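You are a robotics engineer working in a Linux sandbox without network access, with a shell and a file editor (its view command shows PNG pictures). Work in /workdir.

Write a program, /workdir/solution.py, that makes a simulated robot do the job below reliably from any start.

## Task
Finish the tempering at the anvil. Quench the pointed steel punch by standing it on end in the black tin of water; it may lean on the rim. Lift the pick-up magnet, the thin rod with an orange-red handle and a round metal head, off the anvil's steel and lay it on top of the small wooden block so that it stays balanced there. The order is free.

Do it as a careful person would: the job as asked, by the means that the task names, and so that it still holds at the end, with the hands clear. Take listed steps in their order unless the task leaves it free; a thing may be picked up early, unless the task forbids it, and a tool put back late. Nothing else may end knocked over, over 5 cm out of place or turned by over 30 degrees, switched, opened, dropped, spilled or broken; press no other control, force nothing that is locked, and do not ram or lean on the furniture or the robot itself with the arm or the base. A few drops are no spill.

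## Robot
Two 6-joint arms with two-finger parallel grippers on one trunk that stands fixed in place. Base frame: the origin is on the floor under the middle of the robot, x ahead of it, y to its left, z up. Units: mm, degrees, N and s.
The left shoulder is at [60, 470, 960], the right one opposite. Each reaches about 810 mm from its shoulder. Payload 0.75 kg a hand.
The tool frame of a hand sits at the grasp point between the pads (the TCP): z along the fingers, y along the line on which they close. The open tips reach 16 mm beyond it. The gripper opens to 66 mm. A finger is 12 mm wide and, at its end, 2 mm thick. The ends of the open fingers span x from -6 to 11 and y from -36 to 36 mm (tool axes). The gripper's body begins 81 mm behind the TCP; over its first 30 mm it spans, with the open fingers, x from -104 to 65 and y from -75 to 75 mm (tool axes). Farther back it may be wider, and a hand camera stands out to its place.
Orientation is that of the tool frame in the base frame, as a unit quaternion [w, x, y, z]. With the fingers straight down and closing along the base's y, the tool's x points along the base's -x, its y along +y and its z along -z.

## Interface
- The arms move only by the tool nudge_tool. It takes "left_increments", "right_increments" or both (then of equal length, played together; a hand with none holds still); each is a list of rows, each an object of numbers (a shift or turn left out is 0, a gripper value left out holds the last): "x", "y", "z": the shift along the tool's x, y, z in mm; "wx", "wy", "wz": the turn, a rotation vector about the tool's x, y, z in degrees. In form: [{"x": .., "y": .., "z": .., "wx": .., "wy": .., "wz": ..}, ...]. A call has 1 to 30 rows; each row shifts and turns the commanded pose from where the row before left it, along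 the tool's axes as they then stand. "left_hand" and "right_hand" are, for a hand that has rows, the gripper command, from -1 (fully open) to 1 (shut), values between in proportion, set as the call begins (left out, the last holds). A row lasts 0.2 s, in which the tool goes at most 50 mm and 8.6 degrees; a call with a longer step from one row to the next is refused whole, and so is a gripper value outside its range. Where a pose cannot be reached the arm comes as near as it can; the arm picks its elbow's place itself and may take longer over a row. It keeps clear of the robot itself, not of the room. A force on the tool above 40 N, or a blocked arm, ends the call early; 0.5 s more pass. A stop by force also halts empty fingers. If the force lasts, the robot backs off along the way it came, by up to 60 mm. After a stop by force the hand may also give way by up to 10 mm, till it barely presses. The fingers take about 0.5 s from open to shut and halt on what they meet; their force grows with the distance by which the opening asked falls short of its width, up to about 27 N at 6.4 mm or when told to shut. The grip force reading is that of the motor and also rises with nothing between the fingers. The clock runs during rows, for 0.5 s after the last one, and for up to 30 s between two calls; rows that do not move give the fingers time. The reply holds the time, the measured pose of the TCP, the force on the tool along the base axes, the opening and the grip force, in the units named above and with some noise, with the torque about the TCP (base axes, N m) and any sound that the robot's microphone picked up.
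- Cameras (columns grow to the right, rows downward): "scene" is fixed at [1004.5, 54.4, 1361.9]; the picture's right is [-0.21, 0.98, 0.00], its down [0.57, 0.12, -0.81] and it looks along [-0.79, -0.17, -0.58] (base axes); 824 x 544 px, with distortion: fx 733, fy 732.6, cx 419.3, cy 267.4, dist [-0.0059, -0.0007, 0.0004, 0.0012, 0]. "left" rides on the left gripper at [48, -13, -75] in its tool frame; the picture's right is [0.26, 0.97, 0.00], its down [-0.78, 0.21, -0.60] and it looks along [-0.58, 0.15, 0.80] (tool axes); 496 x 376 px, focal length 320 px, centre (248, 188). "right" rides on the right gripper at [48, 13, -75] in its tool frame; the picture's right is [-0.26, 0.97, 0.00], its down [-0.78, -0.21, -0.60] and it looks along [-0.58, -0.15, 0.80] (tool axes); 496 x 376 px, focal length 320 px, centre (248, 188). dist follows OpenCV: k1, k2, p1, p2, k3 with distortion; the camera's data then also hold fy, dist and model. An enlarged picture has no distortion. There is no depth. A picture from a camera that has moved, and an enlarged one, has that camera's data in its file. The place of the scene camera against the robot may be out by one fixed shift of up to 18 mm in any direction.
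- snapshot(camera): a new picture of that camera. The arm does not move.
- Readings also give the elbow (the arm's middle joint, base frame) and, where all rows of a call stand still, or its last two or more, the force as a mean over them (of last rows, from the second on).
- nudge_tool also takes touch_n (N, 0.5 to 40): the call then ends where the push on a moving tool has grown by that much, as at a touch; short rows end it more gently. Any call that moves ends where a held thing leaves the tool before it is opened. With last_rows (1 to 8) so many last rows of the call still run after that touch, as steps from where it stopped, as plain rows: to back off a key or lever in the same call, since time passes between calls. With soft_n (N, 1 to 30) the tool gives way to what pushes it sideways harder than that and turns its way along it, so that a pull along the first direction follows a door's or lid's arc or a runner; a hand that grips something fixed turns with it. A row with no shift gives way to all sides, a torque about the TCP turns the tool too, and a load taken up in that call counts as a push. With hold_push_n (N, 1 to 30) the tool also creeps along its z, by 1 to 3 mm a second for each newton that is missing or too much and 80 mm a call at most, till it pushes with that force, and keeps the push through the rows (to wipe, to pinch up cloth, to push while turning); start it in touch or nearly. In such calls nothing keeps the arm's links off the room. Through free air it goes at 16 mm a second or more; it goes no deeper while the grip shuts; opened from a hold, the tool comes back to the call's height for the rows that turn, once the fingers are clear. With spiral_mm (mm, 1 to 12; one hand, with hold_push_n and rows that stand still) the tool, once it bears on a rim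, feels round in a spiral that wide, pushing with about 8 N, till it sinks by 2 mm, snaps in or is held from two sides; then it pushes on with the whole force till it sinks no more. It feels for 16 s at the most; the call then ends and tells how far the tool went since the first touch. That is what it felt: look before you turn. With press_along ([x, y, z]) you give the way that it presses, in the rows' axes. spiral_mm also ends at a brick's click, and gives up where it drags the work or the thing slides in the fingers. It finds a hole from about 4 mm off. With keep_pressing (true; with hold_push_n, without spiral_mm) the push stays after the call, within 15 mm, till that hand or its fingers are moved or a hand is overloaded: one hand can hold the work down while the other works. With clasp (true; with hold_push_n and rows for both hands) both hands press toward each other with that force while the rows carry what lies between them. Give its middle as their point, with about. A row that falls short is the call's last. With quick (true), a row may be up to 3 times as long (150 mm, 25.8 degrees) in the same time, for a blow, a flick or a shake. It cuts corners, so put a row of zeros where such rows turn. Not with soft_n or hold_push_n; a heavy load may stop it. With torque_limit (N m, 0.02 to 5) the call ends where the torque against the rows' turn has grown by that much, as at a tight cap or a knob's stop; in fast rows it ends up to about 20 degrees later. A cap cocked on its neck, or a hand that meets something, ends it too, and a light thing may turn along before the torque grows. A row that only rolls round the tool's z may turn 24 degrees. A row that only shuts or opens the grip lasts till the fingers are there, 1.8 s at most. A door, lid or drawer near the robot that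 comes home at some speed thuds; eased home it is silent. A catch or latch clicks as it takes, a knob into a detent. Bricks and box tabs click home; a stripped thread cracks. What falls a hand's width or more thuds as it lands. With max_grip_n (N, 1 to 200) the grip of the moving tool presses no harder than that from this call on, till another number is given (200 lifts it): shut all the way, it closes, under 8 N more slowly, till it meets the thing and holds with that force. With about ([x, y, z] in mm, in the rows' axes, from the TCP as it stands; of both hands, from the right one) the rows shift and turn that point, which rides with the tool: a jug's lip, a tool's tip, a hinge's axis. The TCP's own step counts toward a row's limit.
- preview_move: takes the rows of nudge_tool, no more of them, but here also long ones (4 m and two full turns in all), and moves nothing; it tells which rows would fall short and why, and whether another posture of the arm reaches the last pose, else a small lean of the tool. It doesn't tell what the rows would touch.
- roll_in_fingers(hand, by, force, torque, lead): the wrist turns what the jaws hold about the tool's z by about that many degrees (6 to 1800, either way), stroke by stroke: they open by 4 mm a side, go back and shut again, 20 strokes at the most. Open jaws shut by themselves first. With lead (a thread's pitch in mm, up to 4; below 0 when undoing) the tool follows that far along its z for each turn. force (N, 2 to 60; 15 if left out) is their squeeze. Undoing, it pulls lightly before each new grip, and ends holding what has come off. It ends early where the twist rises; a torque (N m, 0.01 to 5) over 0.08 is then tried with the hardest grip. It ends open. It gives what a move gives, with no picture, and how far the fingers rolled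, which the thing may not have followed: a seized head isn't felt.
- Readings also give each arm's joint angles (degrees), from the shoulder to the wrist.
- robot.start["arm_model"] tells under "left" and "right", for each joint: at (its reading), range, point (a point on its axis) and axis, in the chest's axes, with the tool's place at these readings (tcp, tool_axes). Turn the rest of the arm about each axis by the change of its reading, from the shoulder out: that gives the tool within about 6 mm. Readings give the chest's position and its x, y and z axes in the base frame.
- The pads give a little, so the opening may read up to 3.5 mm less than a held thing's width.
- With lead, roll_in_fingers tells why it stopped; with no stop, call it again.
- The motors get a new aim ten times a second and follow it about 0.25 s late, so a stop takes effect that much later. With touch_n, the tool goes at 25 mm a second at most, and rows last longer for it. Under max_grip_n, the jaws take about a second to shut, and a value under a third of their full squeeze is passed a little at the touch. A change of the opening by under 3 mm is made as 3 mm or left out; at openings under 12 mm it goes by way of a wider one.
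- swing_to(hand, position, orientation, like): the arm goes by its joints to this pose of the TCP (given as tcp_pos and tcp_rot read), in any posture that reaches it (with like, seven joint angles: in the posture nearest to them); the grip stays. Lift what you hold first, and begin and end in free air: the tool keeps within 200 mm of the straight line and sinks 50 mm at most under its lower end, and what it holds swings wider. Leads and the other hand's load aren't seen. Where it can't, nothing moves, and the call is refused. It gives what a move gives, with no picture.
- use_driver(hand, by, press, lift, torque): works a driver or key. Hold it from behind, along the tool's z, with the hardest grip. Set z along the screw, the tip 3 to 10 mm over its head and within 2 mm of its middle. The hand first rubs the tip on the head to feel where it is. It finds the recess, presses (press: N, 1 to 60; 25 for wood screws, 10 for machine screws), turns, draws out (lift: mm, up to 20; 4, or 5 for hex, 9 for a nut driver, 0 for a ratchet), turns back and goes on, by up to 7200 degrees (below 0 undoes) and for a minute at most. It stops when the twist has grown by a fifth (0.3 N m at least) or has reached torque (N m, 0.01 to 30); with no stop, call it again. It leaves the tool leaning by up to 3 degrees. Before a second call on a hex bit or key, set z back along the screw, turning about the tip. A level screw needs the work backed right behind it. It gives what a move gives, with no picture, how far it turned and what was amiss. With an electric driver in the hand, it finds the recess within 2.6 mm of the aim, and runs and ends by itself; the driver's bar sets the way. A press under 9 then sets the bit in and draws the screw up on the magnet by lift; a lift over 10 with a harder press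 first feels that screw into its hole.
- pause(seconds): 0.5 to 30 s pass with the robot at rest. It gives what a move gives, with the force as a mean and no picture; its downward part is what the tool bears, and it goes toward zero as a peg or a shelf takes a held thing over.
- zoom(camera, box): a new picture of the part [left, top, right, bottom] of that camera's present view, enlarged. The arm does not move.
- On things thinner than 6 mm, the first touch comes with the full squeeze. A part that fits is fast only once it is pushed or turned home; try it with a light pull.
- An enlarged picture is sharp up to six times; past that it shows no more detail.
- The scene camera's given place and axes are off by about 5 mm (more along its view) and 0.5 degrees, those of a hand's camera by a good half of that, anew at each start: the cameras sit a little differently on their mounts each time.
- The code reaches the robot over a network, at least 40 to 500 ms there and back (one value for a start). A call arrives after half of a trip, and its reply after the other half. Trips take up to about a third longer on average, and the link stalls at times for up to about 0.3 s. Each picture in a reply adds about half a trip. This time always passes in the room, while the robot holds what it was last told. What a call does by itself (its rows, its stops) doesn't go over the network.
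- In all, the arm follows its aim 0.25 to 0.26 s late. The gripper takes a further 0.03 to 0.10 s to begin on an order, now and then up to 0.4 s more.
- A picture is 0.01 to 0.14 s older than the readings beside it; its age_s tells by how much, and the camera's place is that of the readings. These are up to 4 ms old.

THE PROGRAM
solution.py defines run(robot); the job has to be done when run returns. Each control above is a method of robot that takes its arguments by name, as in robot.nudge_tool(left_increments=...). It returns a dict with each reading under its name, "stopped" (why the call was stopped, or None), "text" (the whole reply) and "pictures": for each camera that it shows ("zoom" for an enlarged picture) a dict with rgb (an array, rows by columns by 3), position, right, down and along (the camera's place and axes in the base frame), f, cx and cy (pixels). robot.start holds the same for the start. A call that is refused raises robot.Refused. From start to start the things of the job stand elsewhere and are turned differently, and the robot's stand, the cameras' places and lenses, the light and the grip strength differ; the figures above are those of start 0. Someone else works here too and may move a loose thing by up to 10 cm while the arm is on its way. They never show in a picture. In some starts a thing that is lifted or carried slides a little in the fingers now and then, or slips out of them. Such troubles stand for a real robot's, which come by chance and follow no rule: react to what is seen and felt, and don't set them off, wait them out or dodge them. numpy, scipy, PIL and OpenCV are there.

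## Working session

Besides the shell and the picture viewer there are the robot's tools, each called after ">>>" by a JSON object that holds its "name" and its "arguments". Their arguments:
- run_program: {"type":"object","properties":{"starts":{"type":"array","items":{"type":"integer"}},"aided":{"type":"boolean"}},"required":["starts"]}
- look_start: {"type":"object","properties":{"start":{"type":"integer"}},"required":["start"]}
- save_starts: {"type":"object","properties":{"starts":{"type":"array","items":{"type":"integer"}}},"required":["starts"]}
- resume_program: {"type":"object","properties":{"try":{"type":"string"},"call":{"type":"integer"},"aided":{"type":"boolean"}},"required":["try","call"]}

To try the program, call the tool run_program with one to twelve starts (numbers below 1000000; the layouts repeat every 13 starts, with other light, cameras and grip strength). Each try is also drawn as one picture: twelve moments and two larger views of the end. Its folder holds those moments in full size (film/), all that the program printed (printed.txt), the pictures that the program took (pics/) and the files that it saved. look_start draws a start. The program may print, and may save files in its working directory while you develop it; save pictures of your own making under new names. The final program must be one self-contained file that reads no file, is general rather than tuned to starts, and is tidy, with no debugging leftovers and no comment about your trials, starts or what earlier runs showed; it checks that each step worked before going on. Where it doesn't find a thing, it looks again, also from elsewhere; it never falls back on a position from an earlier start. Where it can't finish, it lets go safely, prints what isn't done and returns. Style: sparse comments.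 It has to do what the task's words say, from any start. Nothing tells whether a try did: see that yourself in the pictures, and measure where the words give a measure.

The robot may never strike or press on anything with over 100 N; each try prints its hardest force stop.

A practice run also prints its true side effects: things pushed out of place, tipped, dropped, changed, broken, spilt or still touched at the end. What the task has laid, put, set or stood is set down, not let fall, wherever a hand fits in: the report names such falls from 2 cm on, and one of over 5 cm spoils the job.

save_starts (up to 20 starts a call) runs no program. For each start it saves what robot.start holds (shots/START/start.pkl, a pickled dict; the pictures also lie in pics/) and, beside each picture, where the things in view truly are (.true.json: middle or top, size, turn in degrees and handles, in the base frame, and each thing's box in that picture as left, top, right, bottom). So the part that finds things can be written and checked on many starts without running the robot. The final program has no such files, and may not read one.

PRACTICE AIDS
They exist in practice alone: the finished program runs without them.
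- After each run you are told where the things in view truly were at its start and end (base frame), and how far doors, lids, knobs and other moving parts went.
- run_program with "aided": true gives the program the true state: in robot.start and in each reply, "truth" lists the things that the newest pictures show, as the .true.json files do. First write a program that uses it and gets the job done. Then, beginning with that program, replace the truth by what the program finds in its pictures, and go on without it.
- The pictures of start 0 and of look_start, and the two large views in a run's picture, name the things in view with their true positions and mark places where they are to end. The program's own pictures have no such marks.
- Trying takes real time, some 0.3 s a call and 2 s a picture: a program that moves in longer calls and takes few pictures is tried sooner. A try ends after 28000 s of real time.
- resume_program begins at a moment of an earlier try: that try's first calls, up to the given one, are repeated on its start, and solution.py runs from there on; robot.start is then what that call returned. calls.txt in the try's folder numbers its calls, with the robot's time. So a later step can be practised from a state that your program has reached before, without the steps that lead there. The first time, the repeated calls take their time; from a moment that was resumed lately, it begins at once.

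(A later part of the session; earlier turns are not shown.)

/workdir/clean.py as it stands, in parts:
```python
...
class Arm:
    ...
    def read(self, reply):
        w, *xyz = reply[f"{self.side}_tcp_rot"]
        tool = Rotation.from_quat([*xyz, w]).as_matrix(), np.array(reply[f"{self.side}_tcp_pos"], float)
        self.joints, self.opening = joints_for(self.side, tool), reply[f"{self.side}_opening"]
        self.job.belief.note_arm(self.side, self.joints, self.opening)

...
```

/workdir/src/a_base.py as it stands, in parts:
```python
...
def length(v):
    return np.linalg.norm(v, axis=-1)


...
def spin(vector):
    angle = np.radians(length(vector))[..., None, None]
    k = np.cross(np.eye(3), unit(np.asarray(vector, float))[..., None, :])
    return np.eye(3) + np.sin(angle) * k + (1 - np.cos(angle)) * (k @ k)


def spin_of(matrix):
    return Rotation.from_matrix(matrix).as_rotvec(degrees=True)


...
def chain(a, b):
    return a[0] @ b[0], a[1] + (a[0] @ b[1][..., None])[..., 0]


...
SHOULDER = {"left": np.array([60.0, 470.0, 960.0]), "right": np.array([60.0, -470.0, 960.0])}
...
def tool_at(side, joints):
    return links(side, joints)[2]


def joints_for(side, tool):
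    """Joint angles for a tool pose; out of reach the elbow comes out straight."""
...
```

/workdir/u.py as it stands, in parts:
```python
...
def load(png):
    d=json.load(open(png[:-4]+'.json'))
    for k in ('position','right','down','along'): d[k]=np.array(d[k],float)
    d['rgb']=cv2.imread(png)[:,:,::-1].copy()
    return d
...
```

```bash
cd /workdir; cut -c1-230 runs/009_start0/dev.txt | grep -v "TEXT\|STOPPED" | head -120; grep TEXT runs/009_start0/dev.txt | cut -c1-200 | head -5
```

```text
    0 look#1 scene |?amag.71|?amag.60|?amag.45|?amag.35|?ablo.90|?ablo.29|?ablo.24|?atin.61|?atin.15|?atin.18|?atin.19|?apun.57|?apun.41|?apun.52|?apun.48 => mag@a[-5,-3,0] blo@a[-2,0,0] tin@a[-7,0,0] pun@a[-5,0,0]
    8 look#2 scene mag.72 blo.92 tin.58 pun.59|?amag.72|?amag.54|?amag.38|?amag.18|?ablo.93|?atin.21|?apun.59|?apun.55|?apun.40|?apun.39 => mag@a[-4,-6,0] blo@a[-2,-4,0] tin@a[-6,-3,0] pun@a[-4,-3,0]
   14 look#3 right mag.74 tin.62 pun.63|?amag.74|?amag.68|?amag.41|?amag.39|?atin.62|?apun.63|?apun.61|?apun.33|?apun.29 => mag@a[-3,-1,0] blo@a[-2,1,0] tin@a[-5,2,0] pun@a[-4,2,0]
   14 look#4 scene mag.96 blo.93|?ablo.93|?ablo.26|?ablo.24 => mag@a[-3,-1,0] blo@a[-2,1,0] tin@a[-5,2,0] pun@a[-4,2,0]
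   26 look#5 left blo.65|?ablo.65|?ablo.22|?ablo.24 => mag@a[-1,-2,0] blo@a[-1,0,-1] tin@a[-4,1,0] pun@a[-2,2,0]
   26 grip magnet right s=94 a=18 r=-5 flip=True lee 7
   39 look#6 right mag.71 pun.66|?amag.72|?amag.47|?amag.29|?amag.34 => mag@a[-2,-2,0] blo@a[-1,0,-1] tin@a[-4,1,0] pun@a[-2,1,0]
   39 look#7 scene mag.72 blo.96 tin.58 pun.58|?amag.72|?amag.53|?amag.37|?amag.17 => mag@a[-2,-2,0] blo@a[-1,0,-1] tin@a[-3,1,0] pun@a[-2,2,0]
   46 sink 32 True at [ 1.3  1.9 67.4] rot 0.7 Fmax 35
   46 TROUBLE the right hand met something on its way down
   49 grip magnet right s=94 a=18 r=-5 flip=True lee 7
   52 look#8 right mag.69 pun.60|?amag.69|?amag.47|?amag.31|?amag.39 => mag@a[-1,-2,0] blo@a[-1,0,-1] tin@a[-3,1,0] pun@a[-2,2,0]
   52 look#9 scene mag.72 blo.95 tin.59 pun.60|?amag.72|?amag.53|?amag.37|?amag.17 => mag@a[-1,-2,0] blo@a[-1,0,-1] tin@a[-3,1,0] pun@a[-2,1,0]
   62 sink 32 False at [ 1.4 -1.1 32.8] rot 0.1 Fmax 23
   62 look#10 right mag.77 pun.68|?amag.77|?amag.53|?amag.27|?amag.23 => mag@a[-2,-2,0] blo@a[-1,-1,0] tin@a[-4,1,0] pun@a[-3,1,0]
   62 look#11 scene mag.65 blo.95 tin.60 pun.59|?amag.47|?amag.47|?amag.31 => mag@a[-2,-2,0] blo@a[-1,-1,0] tin@a[-4,1,0] pun@a[-3,1,0]
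   69 sink 22 False at [-0.9 -0.2 20.9] rot 0.3 Fmax 9
   80 sink -6 True at [ 0.8 -0.1  0.5] rot 0.2 Fmax 31
   82 shut 14.1
   85 place magnet block [ 513. -269.  787.] h=100
   90 look#12 right mag.70 blo.91|?ablo.23 => mag@r[-3,-1,2] blo@a[-2,1,0] tin@a[-3,2,0] pun@a[-3,3,0]
   90 look#13 scene mag.61 blo.92|?ablo.92|?ablo.28|?ablo.23 => mag@r[-2,-1,0] blo@a[-2,1,0] tin@a[-3,2,0] pun@a[-3,3,0]
   97 sink 24 False at [-0.3 -0.3 23.5] rot 0.2 Fmax 21
  108 sink -12 True at [ 0.7  0.6 -0.7] rot 0.5 Fmax 15
  108 look#14 right mag.73 blo.87|?ablo.32|?ablo.28 => mag@r[-3,-1,-1] blo@a[-3,1,0] tin@a[-3,3,0] pun@a[-3,3,0]
  108 look#15 scene mag.58 blo.91|?ablo.91|?ablo.29 => mag@r[-3,-1,-1] blo@a[-3,1,0] tin@a[-3,3,0] pun@a[-3,3,0]
  122 look#16 right mag.71 blo.80|?bmag.71|?amag.31|?bmag.58|?amag.43 => mag@b[-2,-1,0] blo@a[-2,1,0] tin@a[-3,3,0] pun@a[-3,3,0]
  122 look#17 scene mag.75 blo.91|?bmag.75|?amag.51|?bmag.56|?amag.35 => mag@b[-2,-1,0] blo@a[-2,1,0] tin@a[-3,3,0] pun@a[-3,3,0]
  122 grip punch right s=19 a=36 r=0 flip=True lee 19
  131 look#18 right pun.67|?apun.67|?apun.62|?apun.44|?apun.45 => mag@b[-2,-1,0] blo@a[-2,1,0] tin@a[-3,3,0] pun@a[-3,3,0]
  131 look#19 scene tin.59 pun.59|?apun.59|?apun.55|?apun.43|?apun.42 => mag@b[-2,-1,0] blo@a[-2,1,0] tin@a[-3,3,0] pun@a[-3,3,0]
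  142 sink 32 False at [ 1.2 -0.1 31.8] rot 0.1 Fmax 19
  142 look#20 right pun.71|?apun.71|?apun.65|?apun.33|?apun.34 => mag@b[-2,-1,0] blo@a[-2,1,0] tin@a[-3,3,1] pun@a[-3,2,0]
  142 look#21 scene tin.60 pun.57|?apun.44|?apun.41|?apun.57|?apun.56 => mag@b[-2,-1,0] blo@a[-2,1,0] tin@a[-3,2,1] pun@a[-3,3,0]
  150 sink 22 False at [-0.8 -0.8 19.9] rot 0.1 Fmax 14
  161 sink -6 True at [ 1.9  1.1 -0.5] rot 0.5 Fmax 22
  162 shut 21.7
  165 place punch tin [479. 135. 785.] h=-130
  176 look#22 right pun.63|?atin.13 => mag@b[-2,-1,0] blo@a[-2,1,0] tin@a[-3,2,1] pun@r[-4,0,2]
  176 look#23 scene tin.60 pun.72|?atin.60|?atin.19 => mag@b[-2,-2,0] blo@a[-2,0,0] tin@a[-3,2,0] pun@r[-3,3,0]
  180 TROUBLE the right arm was stopped: stopped in row 4 (right hand): the force on the tool passed its limit at 40 N (the readings are from after the stop); the commanded pose is now the measured one
  180 place punch anvil [488. -38. 731.] h=-15
  182 TROUBLE the right arm was stopped: stopped in row 7 (right hand): the force on the tool passed its limit at 40 N (the readings are from after the stop); the commanded pose is now the measured one
  182 place punch anvil [488. -38. 731.] h=-15
  185 TROUBLE the right arm was stopped: stopped in row 8 (right hand): the force on the tool passed its limit at 40 N (the readings are from after the stop); the commanded pose is now the measured one
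  185 place punch anvil [488. -38. 731.] h=-15
  192 look#24 right pun.88 => mag@b[-2,-1,0] blo@a[-2,1,0] tin@a[-3,2,0] pun@r[-4,1,-1]
  192 look#25 scene mag.44 blo.92 tin.61 pun.71 => mag@b[-3,-1,0] blo@a[-2,0,0] tin@a[-3,2,0] pun@r[-5,2,-2]
  208 sink 24 False at [-1.5  0.8 23.4] rot 0.3 Fmax 39
  219 sink -12 True at [ 2.3  2.1 -2. ] rot 0.9 Fmax 28
  230 look#26 right pun.76|?apun.76|?apun.71|?apun.44|?apun.45 => mag@b[-3,-1,0] blo@a[-3,1,0] tin@a[-4,3,0] pun@a[-3,3,0]
  230 look#27 scene mag.39 blo.94 tin.61 pun.68|blo.94 tin.61 pun.68|?apun.68|?apun.65|?apun.42|?apun.42 => mag@b[-3,-1,0] blo@a[-3,1,0] tin@a[-4,3,1] pun@a[-4,3,0]
  230 grip punch left s=19 a=42 r=-0 flip=True lee 8
  244 look#28 left tin.45 pun.68|?apun.67|?apun.64|?apun.47|?apun.47 => mag@b[-2,-2,0] blo@a[-2,-1,-1] tin@a[-2,1,0] pun@a[-2,1,-1]
  244 grip punch left s=19 a=42 r=0 flip=True lee 8
  258 look#29 left pun.74|?apun.73|?apun.69|?apun.41|?apun.42 => mag@b[-2,-3,0] blo@a[-2,-1,-1] tin@a[-1,1,0] pun@a[-1,1,0]
  258 look#30 scene mag.41 blo.92 tin.60 pun.69|blo.94 tin.61 pun.69|?amag.16|?bmag.17|?apun.69|?apun.66|?apun.53|?apun.38 => mag@b[-2,-3,0] blo@a[-2,-1,-1] tin@a[-1,1,0] pun@a[-2,1,0]
  273 sink 32 False at [ 1.2 -1.1 31.6] rot 0.3 Fmax 30
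  273 look#31 left pun.81|?apun.80|?apun.76|?apun.43|?apun.44 => mag@b[-2,-3,-1] blo@a[-2,-1,-1] tin@a[-1,1,0] pun@a[-1,1,0]
  273 look#32 scene mag.43 blo.93 tin.61 pun.70|?apun.70|?apun.66|?apun.57|?apun.52 => mag@b[-2,-3,0] blo@a[-2,-1,-1] tin@a[-1,1,0] pun@a[-2,1,0]
  280 sink 22 False at [ 0.6  0.4 22.6] rot 0.3 Fmax 6
  283 sink -6 True at [ 1.3 -2.2 12.2] rot 0.7 Fmax 15
  283 TROUBLE the fingers met something above the punch
  286 grip punch left s=19 a=42 r=0 flip=True lee 8
  289 look#33 left pun.74|?apun.75|?apun.70|?apun.42|?apun.42 => mag@b[-2,-3,0] blo@a[-2,-1,-1] tin@a[-1,1,0] pun@a[-1,1,0]
  289 look#34 scene mag.42 blo.92 tin.61 pun.69|?apun.69|?apun.65|?apun.44|?apun.38 => mag@b[-3,-3,0] blo@a[-2,-1,-1] tin@a[-1,1,0] pun@a[-1,1,0]
  310 sink 32 False at [ 0.5 -1.1 32.1] rot 0.1 Fmax 27
  310 look#35 left pun.81|?apun.81|?apun.76|?apun.44|?apun.43 => mag@b[-3,-3,0] blo@a[-2,-1,-1] tin@a[-1,1,0] pun@a[-1,1,0]
  310 look#36 scene mag.42 blo.94 tin.61 pun.70|?apun.69|?apun.66|?apun.53|?apun.37 => mag@b[-3,-3,0] blo@a[-2,-1,-1] tin@a[-1,1,0] pun@a[-1,1,0]
  317 sink 22 False at [-1.2  0.6 22.3] rot 0.5 Fmax 14
  329 sink -6 True at [ 1.4 -1.4  1.4] rot 0.7 Fmax 26
  330 TROUBLE the left arm was stopped: stopped in row 1 (left hand): the force on the tool passed its limit at 40 N (the readings are from after the stop); the commanded pose is now the measured one
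  332 grip punch left s=19 a=42 r=-0 flip=True lee 8
  336 look#37 left pun.51|?apun.76|?apun.71|?apun.43|?apun.38 => mag@b[-3,-3,0] blo@a[-2,-1,-1] tin@a[-1,1,0] pun@a[-1,1,-1]
  336 look#38 scene mag.43 blo.94 tin.60 pun.71|?apun.71|?apun.67|?apun.39|?apun.40 => mag@b[-3,-3,0] blo@a[-2,-1,-1] tin@a[-1,1,0] pun@a[-2,0,-1]
  350 sink 32 True at [ 0.4 -1.5 69.9] rot 0.7 Fmax 27
  350 TROUBLE the left hand met something on its way down
  359 calls 182 cpu 48
  180 TEXT ['stops so far: 1, the hardest at 40 N', 'stopped in row 4 (right hand): the force on the tool passed its limit at 40 N (the readings are from after the stop); the commanded pose is now the
  182 TEXT ['stops so far: 2, the hardest at 40 N', 'stopped in row 7 (right hand): the force on the tool passed its limit at 40 N (the readings are from after the stop); the commanded pose is now the
  185 TEXT ['stops so far: 3, the hardest at 40 N', 'stopped in row 8 (right hand): the force on the tool passed its limit at 40 N (the readings are from after the stop); the commanded pose is now the
  192 TEXT ['stops so far: 3, the hardest at 40 N']
  196 TEXT ['stops so far: 3, the hardest at 40 N']
```

```bash
cd /workdir; cat > t_joint.py <<'EOF'
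import sys,pickle
exec(open('src/a_base.py').read())
np.set_printoptions(precision=2,suppress=True,linewidth=200)
def tool_of(r,s): q=r[s+'_tcp_rot']; return Rotation.from_quat([*q[1:],q[0]]).as_matrix(),np.array(r[s+'_tcp_pos'],float)
def jac(s,q):
    T=tool_at(s,q+np.vstack([np.zeros(6),np.eye(6)*.01])); return np.hstack([(T[1][1:]-T[1][0])/1000/np.radians(.01),np.radians(spin_of(T[0][1:]@T[0][0].T))/np.radians(.01)])
def rows(path):
    log=pickle.load(open(path+'/log.pkl','rb')); cmd={s:tool_of(log[0][2],s) for s in SHOULDER}; last={s:joints_for(s,cmd[s]) for s in SHOULDER}; out=[]
    for k,(n,kw,r) in enumerate(log):
        for s in SHOULDER:
            if s+'_increments' in kw:
                a0=joints_for(s,cmd[s])
                for w in kw[s+'_increments']: cmd[s]=chain(cmd[s],(spin(np.array([w.get(c,0.) for c in('wx','wy','wz')])),np.array([w.get(c,0.) for c in'xyz'])))
                T=tool_of(r,s); q=joints_for(s,T); a=joints_for(s,cmd[s]); F=np.r_[r[s+'_contact_force'],r[s+'_wrist_torque']]
                out.append(dict(k=k,t=r['t'],s=s,q=q,dq=q-last[s],da=a-a0,lag=a-q,F=F,tau=jac(s,q)@F,z=T[1][2],n=len(kw[s+'_increments']),stop=r['stopped'],op=r[s+'_opening']))
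                last[s]=q
                if r['stopped'] and 'now the measured' in r['stopped']: cmd[s]=T
    return out
if __name__=='__main__':
    for d in rows(sys.argv[1]):
        if any(float(a)<=d['t']<=float(b) for a,b in(x.split('-') for x in sys.argv[2:])):
            print(f"{d['t']:5.0f} {d['s'][0]} n{d['n']:<2} z{d['z']:.1f} q",d['q'][[1,2,4]].round(),'da',d['da'][[1,2,4]],'dq',d['dq'][[1,2,4]],'lag',d['lag'][[0,1,2,4]],'tau',d['tau'][[0,1,2,4]].round(1),'F%.0f'%length(d['F'][:3]),'STOP' if d['stop'] else '')
EOF
python3 t_joint.py runs/009_start0 38-82 174-186 279-284 326-331 338-351
```

```text
   39 r n2  z806.8 q [56. 49. 61.] da [0. 0. 0.] dq [ 0.15 -0.3   0.17] lag [ 0.01 -0.21  0.84 -0.92] tau [1.  1.5 4.6 3.9] F20 
   43 r n3  z802.1 q [56. 51. 59.] da [-2.81  2.41 -2.37] dq [-0.55  2.14 -2.32] lag [-0.14 -2.46  1.11 -0.97] tau [-1.  -1.9 -7.4 -6. ] F35 
   44 r n2  z807.8 q [55. 52. 58.] da [-0.26 -0.85 -0.05] dq [-0.56  0.2  -0.73] lag [ 0.06 -2.16  0.07 -0.3 ] tau [-0.5  2.9 -0.9 -2.1] F15 
   46 r n7  z803.1 q [56. 51. 58.] da [ 3.25 -0.14 -0.58] dq [ 0.71 -0.44 -0.37] lag [ 0.09  0.38  0.36 -0.51] tau [ 0.8 -0.5  2.   2.3] F12 
   49 r n9  z832.1 q [53. 50. 62.] da [-4.96 -2.1   5.11] dq [-2.33 -1.3   4.36] lag [ 0.06 -2.25 -0.44  0.25] tau [-0.1  5.1  3.1  0.5] F9 
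   51 r n3  z829.8 q [53. 51. 61.] da [ 2.83  1.21 -1.88] dq [-0.01  0.61 -1.58] lag [-0.14  0.59  0.16 -0.05] tau [-0.9 -4.4 -3.6 -1.3] F9 
   52 r n2  z829.3 q [54. 50. 61.] da [0. 0. 0.] dq [ 0.11 -0.13  0.15] lag [-0.14  0.48  0.29 -0.2 ] tau [ 0.2 -3.5 -2.4 -0.6] F6 
   56 r n3  z816.2 q [55. 51. 60.] da [ 0.98  0.37 -0.74] dq [ 1.07  0.42 -0.9 ] lag [-0.12  0.38  0.24 -0.04] tau [ 0.1 -2.8 -0.9  0.6] F6 
   58 r n3  z805.9 q [56. 51. 59.] da [ 0.96  0.47 -1.35] dq [ 1.    0.09 -1.19] lag [ 0.12  0.33  0.62 -0.2 ] tau [ 0.3 -3.1 -1.6 -0. ] F5 
   59 r n3  z791.2 q [57. 52. 58.] da [ 0.84  0.68 -1.31] dq [ 1.09  0.59 -0.8 ] lag [ 0.12  0.08  0.7  -0.72] tau [0.6 1.8 5.2 3.9] F23 
   60 r n3  z780.3 q [58. 52. 56.] da [ 1.11  0.32 -2.06] dq [ 1.12  0.1  -1.96] lag [-0.11  0.08  0.92 -0.81] tau [ 0.2 -1.9  0.1  1.1] F7 
   62 r n3  z768.7 q [59. 52. 55.] da [ 1.08  0.26 -1.18] dq [ 1.13  0.06 -0.99] lag [-0.05  0.02  1.12 -1.01] tau [ 0.7 -0.8  1.6  2. ] F11 
   66 r n2  z768.0 q [59. 52. 55.] da [0. 0. 0.] dq [ 0.08 -0.01 -0.23] lag [-0.05 -0.06  1.13 -0.78] tau [-0.3 -1.7  0.1  0.9] F6 
   67 r n4  z760.6 q [60. 52. 53.] da [ 0.81  0.45 -1.18] dq [ 0.5   0.58 -1.55] lag [ 0.17  0.25  1.   -0.41] tau [-0.9 -4.2 -3.5 -1.3] F9 
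   69 r n4  z756.6 q [60. 52. 53.] da [ 0.33 -0.45  0.55] dq [0.31 0.12 0.26] lag [ 0.24  0.27  0.43 -0.12] tau [-0.  -1.8  0.2  1. ] F7 
   71 r n4  z748.3 q [61. 52. 53.] da [ 0.93 -0.63 -0.86] dq [ 0.8   0.01 -0.46] lag [ 0.3   0.4  -0.2  -0.53] tau [0.8 2.3 6.5 5.1] F27 
   72 r n3  z745.7 q [61. 51. 53.] da [ 0.59 -0.48 -0.56] dq [ 0.86 -1.25 -0.03] lag [ 0.15  0.12  0.57 -1.06] tau [0.7 0.6 3.7 3.3] F18 
   74 r n4  z742.6 q [62. 52. 52.] da [-0.05  1.27 -0.74] dq [ 0.03  0.72 -0.9 ] lag [-0.09  0.05  1.12 -0.91] tau [ 0.4 -4.4 -3.9 -1.6] F10 
   76 r n4  z740.6 q [62. 52. 51.] da [ 0.36 -0.3  -0.1 ] dq [ 0.03  0.36 -0.86] lag [-0.11  0.38  0.47 -0.14] tau [-0.6 -4.2 -3.2 -1. ] F8 
   77 r n4  z736.7 q [62. 52. 52.] da [ 0.53 -0.86  0.79] dq [ 0.55 -0.41  0.81] lag [ 0.06  0.36  0.02 -0.16] tau [ 0.6 -0.4  2.3  2.3] F14 
   79 r n3  z736.6 q [62. 51. 52.] da [ 0.42 -0.22 -0.73] dq [ 0.3  -0.57  0.2 ] lag [ 0.26  0.48  0.37 -1.09] tau [ 0.  -0.4  5.3  5. ] F31 
   80 r n4  z736.3 q [62. 52. 51.] da [ 0.14  0.9  -0.74] dq [-0.15  0.42 -0.67] lag [ 0.44  0.76  0.85 -1.16] tau [-2.1 -9.1 -5.8 -1.2] F16 
   82 r n2  z735.9 q [62. 52. 51.] da [0. 0. 0.] dq [-0.    0.07 -0.17] lag [ 0.21  0.77  0.78 -0.99] tau [-1.1 -7.8 -4.6 -0.8] F13 
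  176 r n13 z933.0 q [57. 35. 38.] da [ 11.07 -20.1   -2.55] dq [ 10.05 -20.74  -1.67] lag [ 0.07 -0.58  0.3  -1.21] tau [-1.8  3.2  6.8  5.6] F39 
  180 r n4  z914.1 q [57. 39. 35.] da [-3.24  4.44 -3.68] dq [ 0.    3.58 -3.63] lag [-0.22 -3.82  1.16 -1.25] tau [-0.4  2.8  4.   2.5] F19 STOP
  182 r n30 z901.7 q [57. 38. 42.] da [ 0.48 19.34 22.91] dq [-0.02 -0.6   7.27] lag [ 2.26  0.49 19.94 15.64] tau [-0.3  1.5  1.3  0.8] F2 STOP
  185 r n30 z903.6 q [56. 37. 49.] da [ 0.36 18.88 15.48] dq [-0.74 -0.98  6.92] lag [ 2.06  1.09 19.86  8.55] tau [-0.9  4.5  7.2  5.7] F32 STOP
  280 l n4  z751.0 q [58. 64. 39.] da [ 0.76  1.01 -0.77] dq [ 0.8   0.12 -0.39] lag [ 0.06  0.35  0.6  -0.45] tau [ 0.1 -3.  -1.3  0.4] F6 
  281 l n3  z739.1 q [60. 64. 38.] da [ 0.95 -0.09 -0.75] dq [ 1.26  0.01 -0.56] lag [ 0.01  0.04  0.49 -0.64] tau [ 1.7 -0.9  2.3  2.4] F15 
  283 l n5  z740.8 q [60. 64. 37.] da [ 0.58 -0.89 -0.5 ] dq [ 0.21 -0.43 -0.82] lag [-0.04  0.41  0.03 -0.31] tau [ 1.1 -2.4  0.8  1.8] F12 
  327 l n5  z730.1 q [61. 63. 38.] da [ 0.56 -0.93 -0.14] dq [ 0.54 -0.76  0.48] lag [ 0.47  0.18  0.94 -0.96] tau [ 1.1 -2.6  3.3  3.5] F26 
  329 l n4  z730.1 q [61. 63. 37.] da [ 0.19  0.87 -0.74] dq [ 0.11  0.16 -0.52] lag [ 0.55  0.26  1.64 -1.18] tau [-0.9 -5.4 -2.7  0.2] F9 
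  330 l n2  z729.9 q [61. 63. 37.] da [0. 0. 0.] dq [ 0.02  0.08 -0.15] lag [ 0.44  0.24  1.57 -1.03] tau [ 0.5 -0.   1.   0.5] F6 STOP
  341 l n3  z815.4 q [50. 68. 39.] da [-1.31  2.31 -4.2 ] dq [-1.13  1.97 -3.81] lag [ 0.22 -1.69  0.48 -0.76] tau [-2.7  1.9 -4.1 -3.5] F27 
  343 l n6  z810.5 q [50. 68. 37.] da [ 3.04  0.36 -1.03] dq [ 0.38  0.33 -1.1 ] lag [ 0.1   0.97  0.51 -0.69] tau [-0.6 -3.3 -2.3 -0.4] F6 
  345 l n3  z806.9 q [50. 69. 37.] da [0.23 0.04 0.55] dq [ 0.11  0.42 -0.06] lag [-0.1   1.08  0.13 -0.08] tau [-0.7 -3.4 -3.  -1. ] F7 
  347 l n5  z802.8 q [51. 69. 38.] da [ 0.51 -0.95  0.15] dq [ 0.38 -0.09  0.31] lag [-0.18  1.2  -0.73 -0.24] tau [2.3 0.  4.6 3.1] F23 
  348 l n3  z799.4 q [51. 68. 37.] da [ 0.57 -0.31 -0.65] dq [ 0.72 -0.53 -0.23] lag [-0.17  1.06 -0.51 -0.66] tau [2.6 0.3 4.8 3.6] F22 
  350 l n4  z798.6 q [51. 69. 37.] da [ 0.24  0.66 -0.46] dq [ 0.07  0.32 -0.87] lag [-0.13  1.23 -0.17 -0.25] tau [-1.2 -3.3 -3.2 -1. ] F8 
```

```bash
cd /workdir; ls; wc -l src/*.py; cat build.sh; cat src/a_base.py
```

```text
build.sh
clean.py
e.py
kin.py
last.sh
old
pics
runs
sheet.py
shots
solution.py
src
start0
study.py
t_fine.py
t_finger.py
t_fit.py
t_joint.py
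t_map.py
t_model.py
t_plan.py
t_pose.py
t_q.py
t_search.py
t_shape.py
u.py
v
xlib.py
  184 src/a_base.py
  215 src/b_view.py
  182 src/c_belief.py
   87 src/d_arm.py
  199 src/e_plan.py
  296 src/f_job.py
   71 src/z_dev.py
 1234 total
cd /workdir; cat src/[a-f]_*.py > clean.py; if [ "$1" = final ]; then cp clean.py solution.py; else cat clean.py src/z_dev.py > solution.py; fi; python3 -c "import solution" && wc -l solution.py
"""Lay the pick-up magnet on the block and stand the punch, point down, in the tin.

Units are mm, degrees, N and s. A pose is a pair (rotation matrix, position); most
functions also take whole arrays of them.
"""
import collections
import copy
import itertools

import cv2
import numpy as np
from scipy.spatial.transform import Rotation

UP = np.array([0.0, 0.0, 1.0])


class Trouble(Exception):
    """A step went otherwise than planned."""


def length(v):
    return np.linalg.norm(v, axis=-1)


def unit(v):
    return v / (length(v)[..., None] + 1e-12)


def spin(vector):
    angle = np.radians(length(vector))[..., None, None]
    k = np.cross(np.eye(3), unit(np.asarray(vector, float))[..., None, :])
    return np.eye(3) + np.sin(angle) * k + (1 - np.cos(angle)) * (k @ k)


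def spin_of(matrix):
    return Rotation.from_matrix(matrix).as_rotvec(degrees=True)


def about(axis, angle):
    return spin(np.multiply.outer(angle, np.eye(3)["xyz".index(axis)]))


def bearing(v):
    return np.degrees(np.arctan2(v[..., 1], v[..., 0]))


def chain(a, b):
    return a[0] @ b[0], a[1] + (a[0] @ b[1][..., None])[..., 0]


def inverse(pose):
    back = np.swapaxes(pose[0], -1, -2)
    return back, -(back @ pose[1][..., None])[..., 0]


def carry(pose, points):
    return points @ np.swapaxes(pose[0], -1, -2) + pose[1][..., None, :]


def shifted(pose, shift):
    place = pose[1] + shift
    return np.broadcast_to(pose[0], place.shape + (3,)), place


def part_of(poses, index):
    return poses[0][index], poses[1][index]


def grid(*spans):
    return np.array(list(itertools.product(*spans)), float)


def lathe(profile, sides=24, axis=0):
    """Corners of a turned body, from (place along the axis, distance of its flats)."""
    angle = (np.arange(sides) + 0.5) * 2 * np.pi / sides
    ring = np.column_stack([0 * angle, np.cos(angle), np.sin(angle)]) / np.cos(np.pi / sides)
    return np.roll(np.vstack([ring * r + [s, 0, 0] for s, r in profile]), axis, axis=1)


# The things, as convex parts. A rod lies along its x, from its blunt end; tin and block stand on z = 0.
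ANVIL_HEIGHT = 720.0
LENGTH = {"magnet": 168.0, "punch": 116.0}
RISE = {"magnet": 7.8, "punch": 11.0, "tin": 0.0, "block": 0.0}
MIDDLE = {"magnet": np.array([98.0, 0, 0]), "punch": np.array([54.0, 0, 0]),
          "tin": np.zeros(3), "block": np.zeros(3)}
TIN_RADIUS, TIN_HEIGHT, TIN_FLOOR, RIM_RADIUS, BEAD = 41.5, 88.3, 3.0, 41.0, 1.5
BLOCK = np.array([55.0, 62.0, 60.0])
SHAPES = {
    "magnet": [lathe([(0, 3), (3, 5.8), (7, 7.2), (15, 7.5), (120, 6.5), (121, 6)], 16),
               lathe([(124, 3.5), (143, 3.5)], 12),
               lathe([(151, 4.5), (155, 8.3), (168, 8.3)], 16)],
    "block": [np.vstack([grid(*[(-h, h) for h in BLOCK / 2 - 1 + k]) for k in np.eye(3)]) + UP * BLOCK[2] / 2],
    "tin": [lathe([(0, TIN_RADIUS), (TIN_HEIGHT, TIN_RADIUS)], 36, 2)],
    "punch": [np.vstack([lathe([(0, 5.2), (1.5, 6.3), (10, 8.0), (20, 9.8), (28, 11), (73, 11), (82, 10.4)], 8),
                         lathe([(90, 9.5), (98, 8.1), (105, 6.3), (111, 3.5), (116, 0.2)], 16)])],
}


def resting(name, x, y, heading, level):
    """Pose of a thing that rests on a top at this level, with its middle at x, y."""
    turn = about("z", heading)
    middle = np.stack(np.broadcast_arrays(x, y, level + RISE[name]), -1)
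    return turn, middle - turn @ MIDDLE[name]


def middle_of(name, pose):
    return pose[1] + pose[0] @ MIDDLE[name]


def distance_to(name, pose, points):
    """How far points lie outside a thing. The tin is hollow near its rim."""
    x, y, z = np.moveaxis((points - pose[1]) @ pose[0], -1, 0)
    if name == "block":
        out = np.abs(np.stack([x, y, z - BLOCK[2] / 2], -1)) - BLOCK / 2
        return length(np.maximum(out, 0)) + np.minimum(out.max(-1), 0)
    if name == "tin":
        radial = np.hypot(x, y) - RIM_RADIUS
        wall = np.hypot(radial, np.maximum(z - TIN_HEIGHT, 0)) - BEAD
        return np.minimum(wall, np.maximum(radial, z - 0.6 * TIN_HEIGHT))
    beyond = x - np.clip(x, RISE[name] / 2, LENGTH[name] - RISE[name] / 2)
    return np.sqrt(beyond ** 2 + y ** 2 + z ** 2) - RISE[name]


# The arms: base, shoulder, elbow and three joints of the wrist.
SHOULDER = {"left": np.array([60.0, 470.0, 960.0]), "right": np.array([60.0, -470.0, 960.0])}
UPPER_ARM, FOREARM, HAND = np.array([59.5, 0.0, 300.0]), 300.0, 200.0
FULL_OPENING = 66.0
FINGER_EDGE = np.array([(14.2, 13.6, -14), (7.9, 0.55, 16.9), (-2.3, 0.35, 16.3), (-12.5, 3.0, -14)])


def links(side, joints):
    """Elbow, wrist and tool pose at these joint angles."""
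    q = np.moveaxis(joints, -1, 0)
    upper = about("z", q[0]) @ about("y", q[1])
    fore = upper @ about("y", q[2])
    turn = fore @ about("z", q[3]) @ about("y", q[4]) @ about("z", q[5])
    elbow = SHOULDER[side] + upper @ UPPER_ARM
    wrist = elbow + FOREARM * fore[..., 2]
    return elbow, wrist, (turn, wrist + HAND * turn[..., 2])


def tool_at(side, joints):
    return links(side, joints)[2]


def joints_for(side, tool):
    """Joint angles for a tool pose; out of reach the elbow comes out straight."""
    wrist = tool[1] - HAND * tool[0][..., 2] - SHOULDER[side]
    upper, crank = length(UPPER_ARM), np.arctan2(UPPER_ARM[0], UPPER_ARM[2])
    bend = np.arccos(np.clip((length(wrist) ** 2 - upper ** 2 - FOREARM ** 2) / (2 * upper * FOREARM), -1, 1))
    lift = (np.arctan2(length(wrist[..., :2]), wrist[..., 2])
            - np.arctan2(FOREARM * np.sin(bend), upper + FOREARM * np.cos(bend)))
    m = about("y", -np.degrees(lift + bend)) @ about("z", -bearing(wrist)) @ tool[0]
    return np.degrees(np.stack([np.radians(bearing(wrist)), lift - crank, bend + crank,
                                np.arctan2(m[..., 1, 2], m[..., 0, 2]), np.arccos(np.clip(m[..., 2, 2], -1, 1)),
                                np.arctan2(m[..., 2, 1], -m[..., 2, 0])], -1))


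def leeway(joints):
    """Degrees left to the nearest joint limit or awkward posture."""
    low, high = np.array([-110, -40, 29, -125, 10, -170]), np.array([110, 69, 150, 125, 122, 170])
    return np.minimum(joints - low, high - joints).min(-1)


def hand_parts(side, opening):
    """Convex parts of a hand in its tool frame: fingers, rail, cameras and wrist."""
    slices = ((16, -2, 7, 0, 2), (5, -6, 11, 1, 7), (-5, -10, 13, 2, 12), (-15, -14, 15, 3, 17),
              (-24, -18, 18, 4, 21), (-32, -22, 20, 5, 25), (-48, -29, 29, 7, 27), (-64, -24, 24, 7, 27),
              (-80, -20, 20, 7, 27))
    parts = [np.vstack([grid((x0, x1), (s * (opening / 2 + y0), s * (opening / 2 + y1)), (z,))
                        for z, x0, x1, y0, y1 in slices]) for s in (-1, 1)]
    lens = 13 if side == "right" else -13
    return parts + [grid((-20, 20), np.linspace(-75, 75, 7), (-104, -80)),
                    grid((30, 65), (lens - 10, lens + 10), (-93, -74)),
                    grid((-108, -85, -62), (-25, 0, 25), (-135, -95)),
                    grid((-37, 30), (-30, 30), np.linspace(-230, -100, 5))]


def arm_parts(side, joints, opening):
    """Convex parts of a whole arm in the base frame."""
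    elbow, wrist, tool = links(side, joints)
    cube = grid(*[(-36, 36)] * 3)
    beams = [(np.linspace(a, b, 6)[:, None] + cube).reshape(-1, 3) for a, b in ((SHOULDER[side], elbow), (elbow, wrist))]
    return [carry(tool, part) for part in hand_parts(side, opening)] + beams
```

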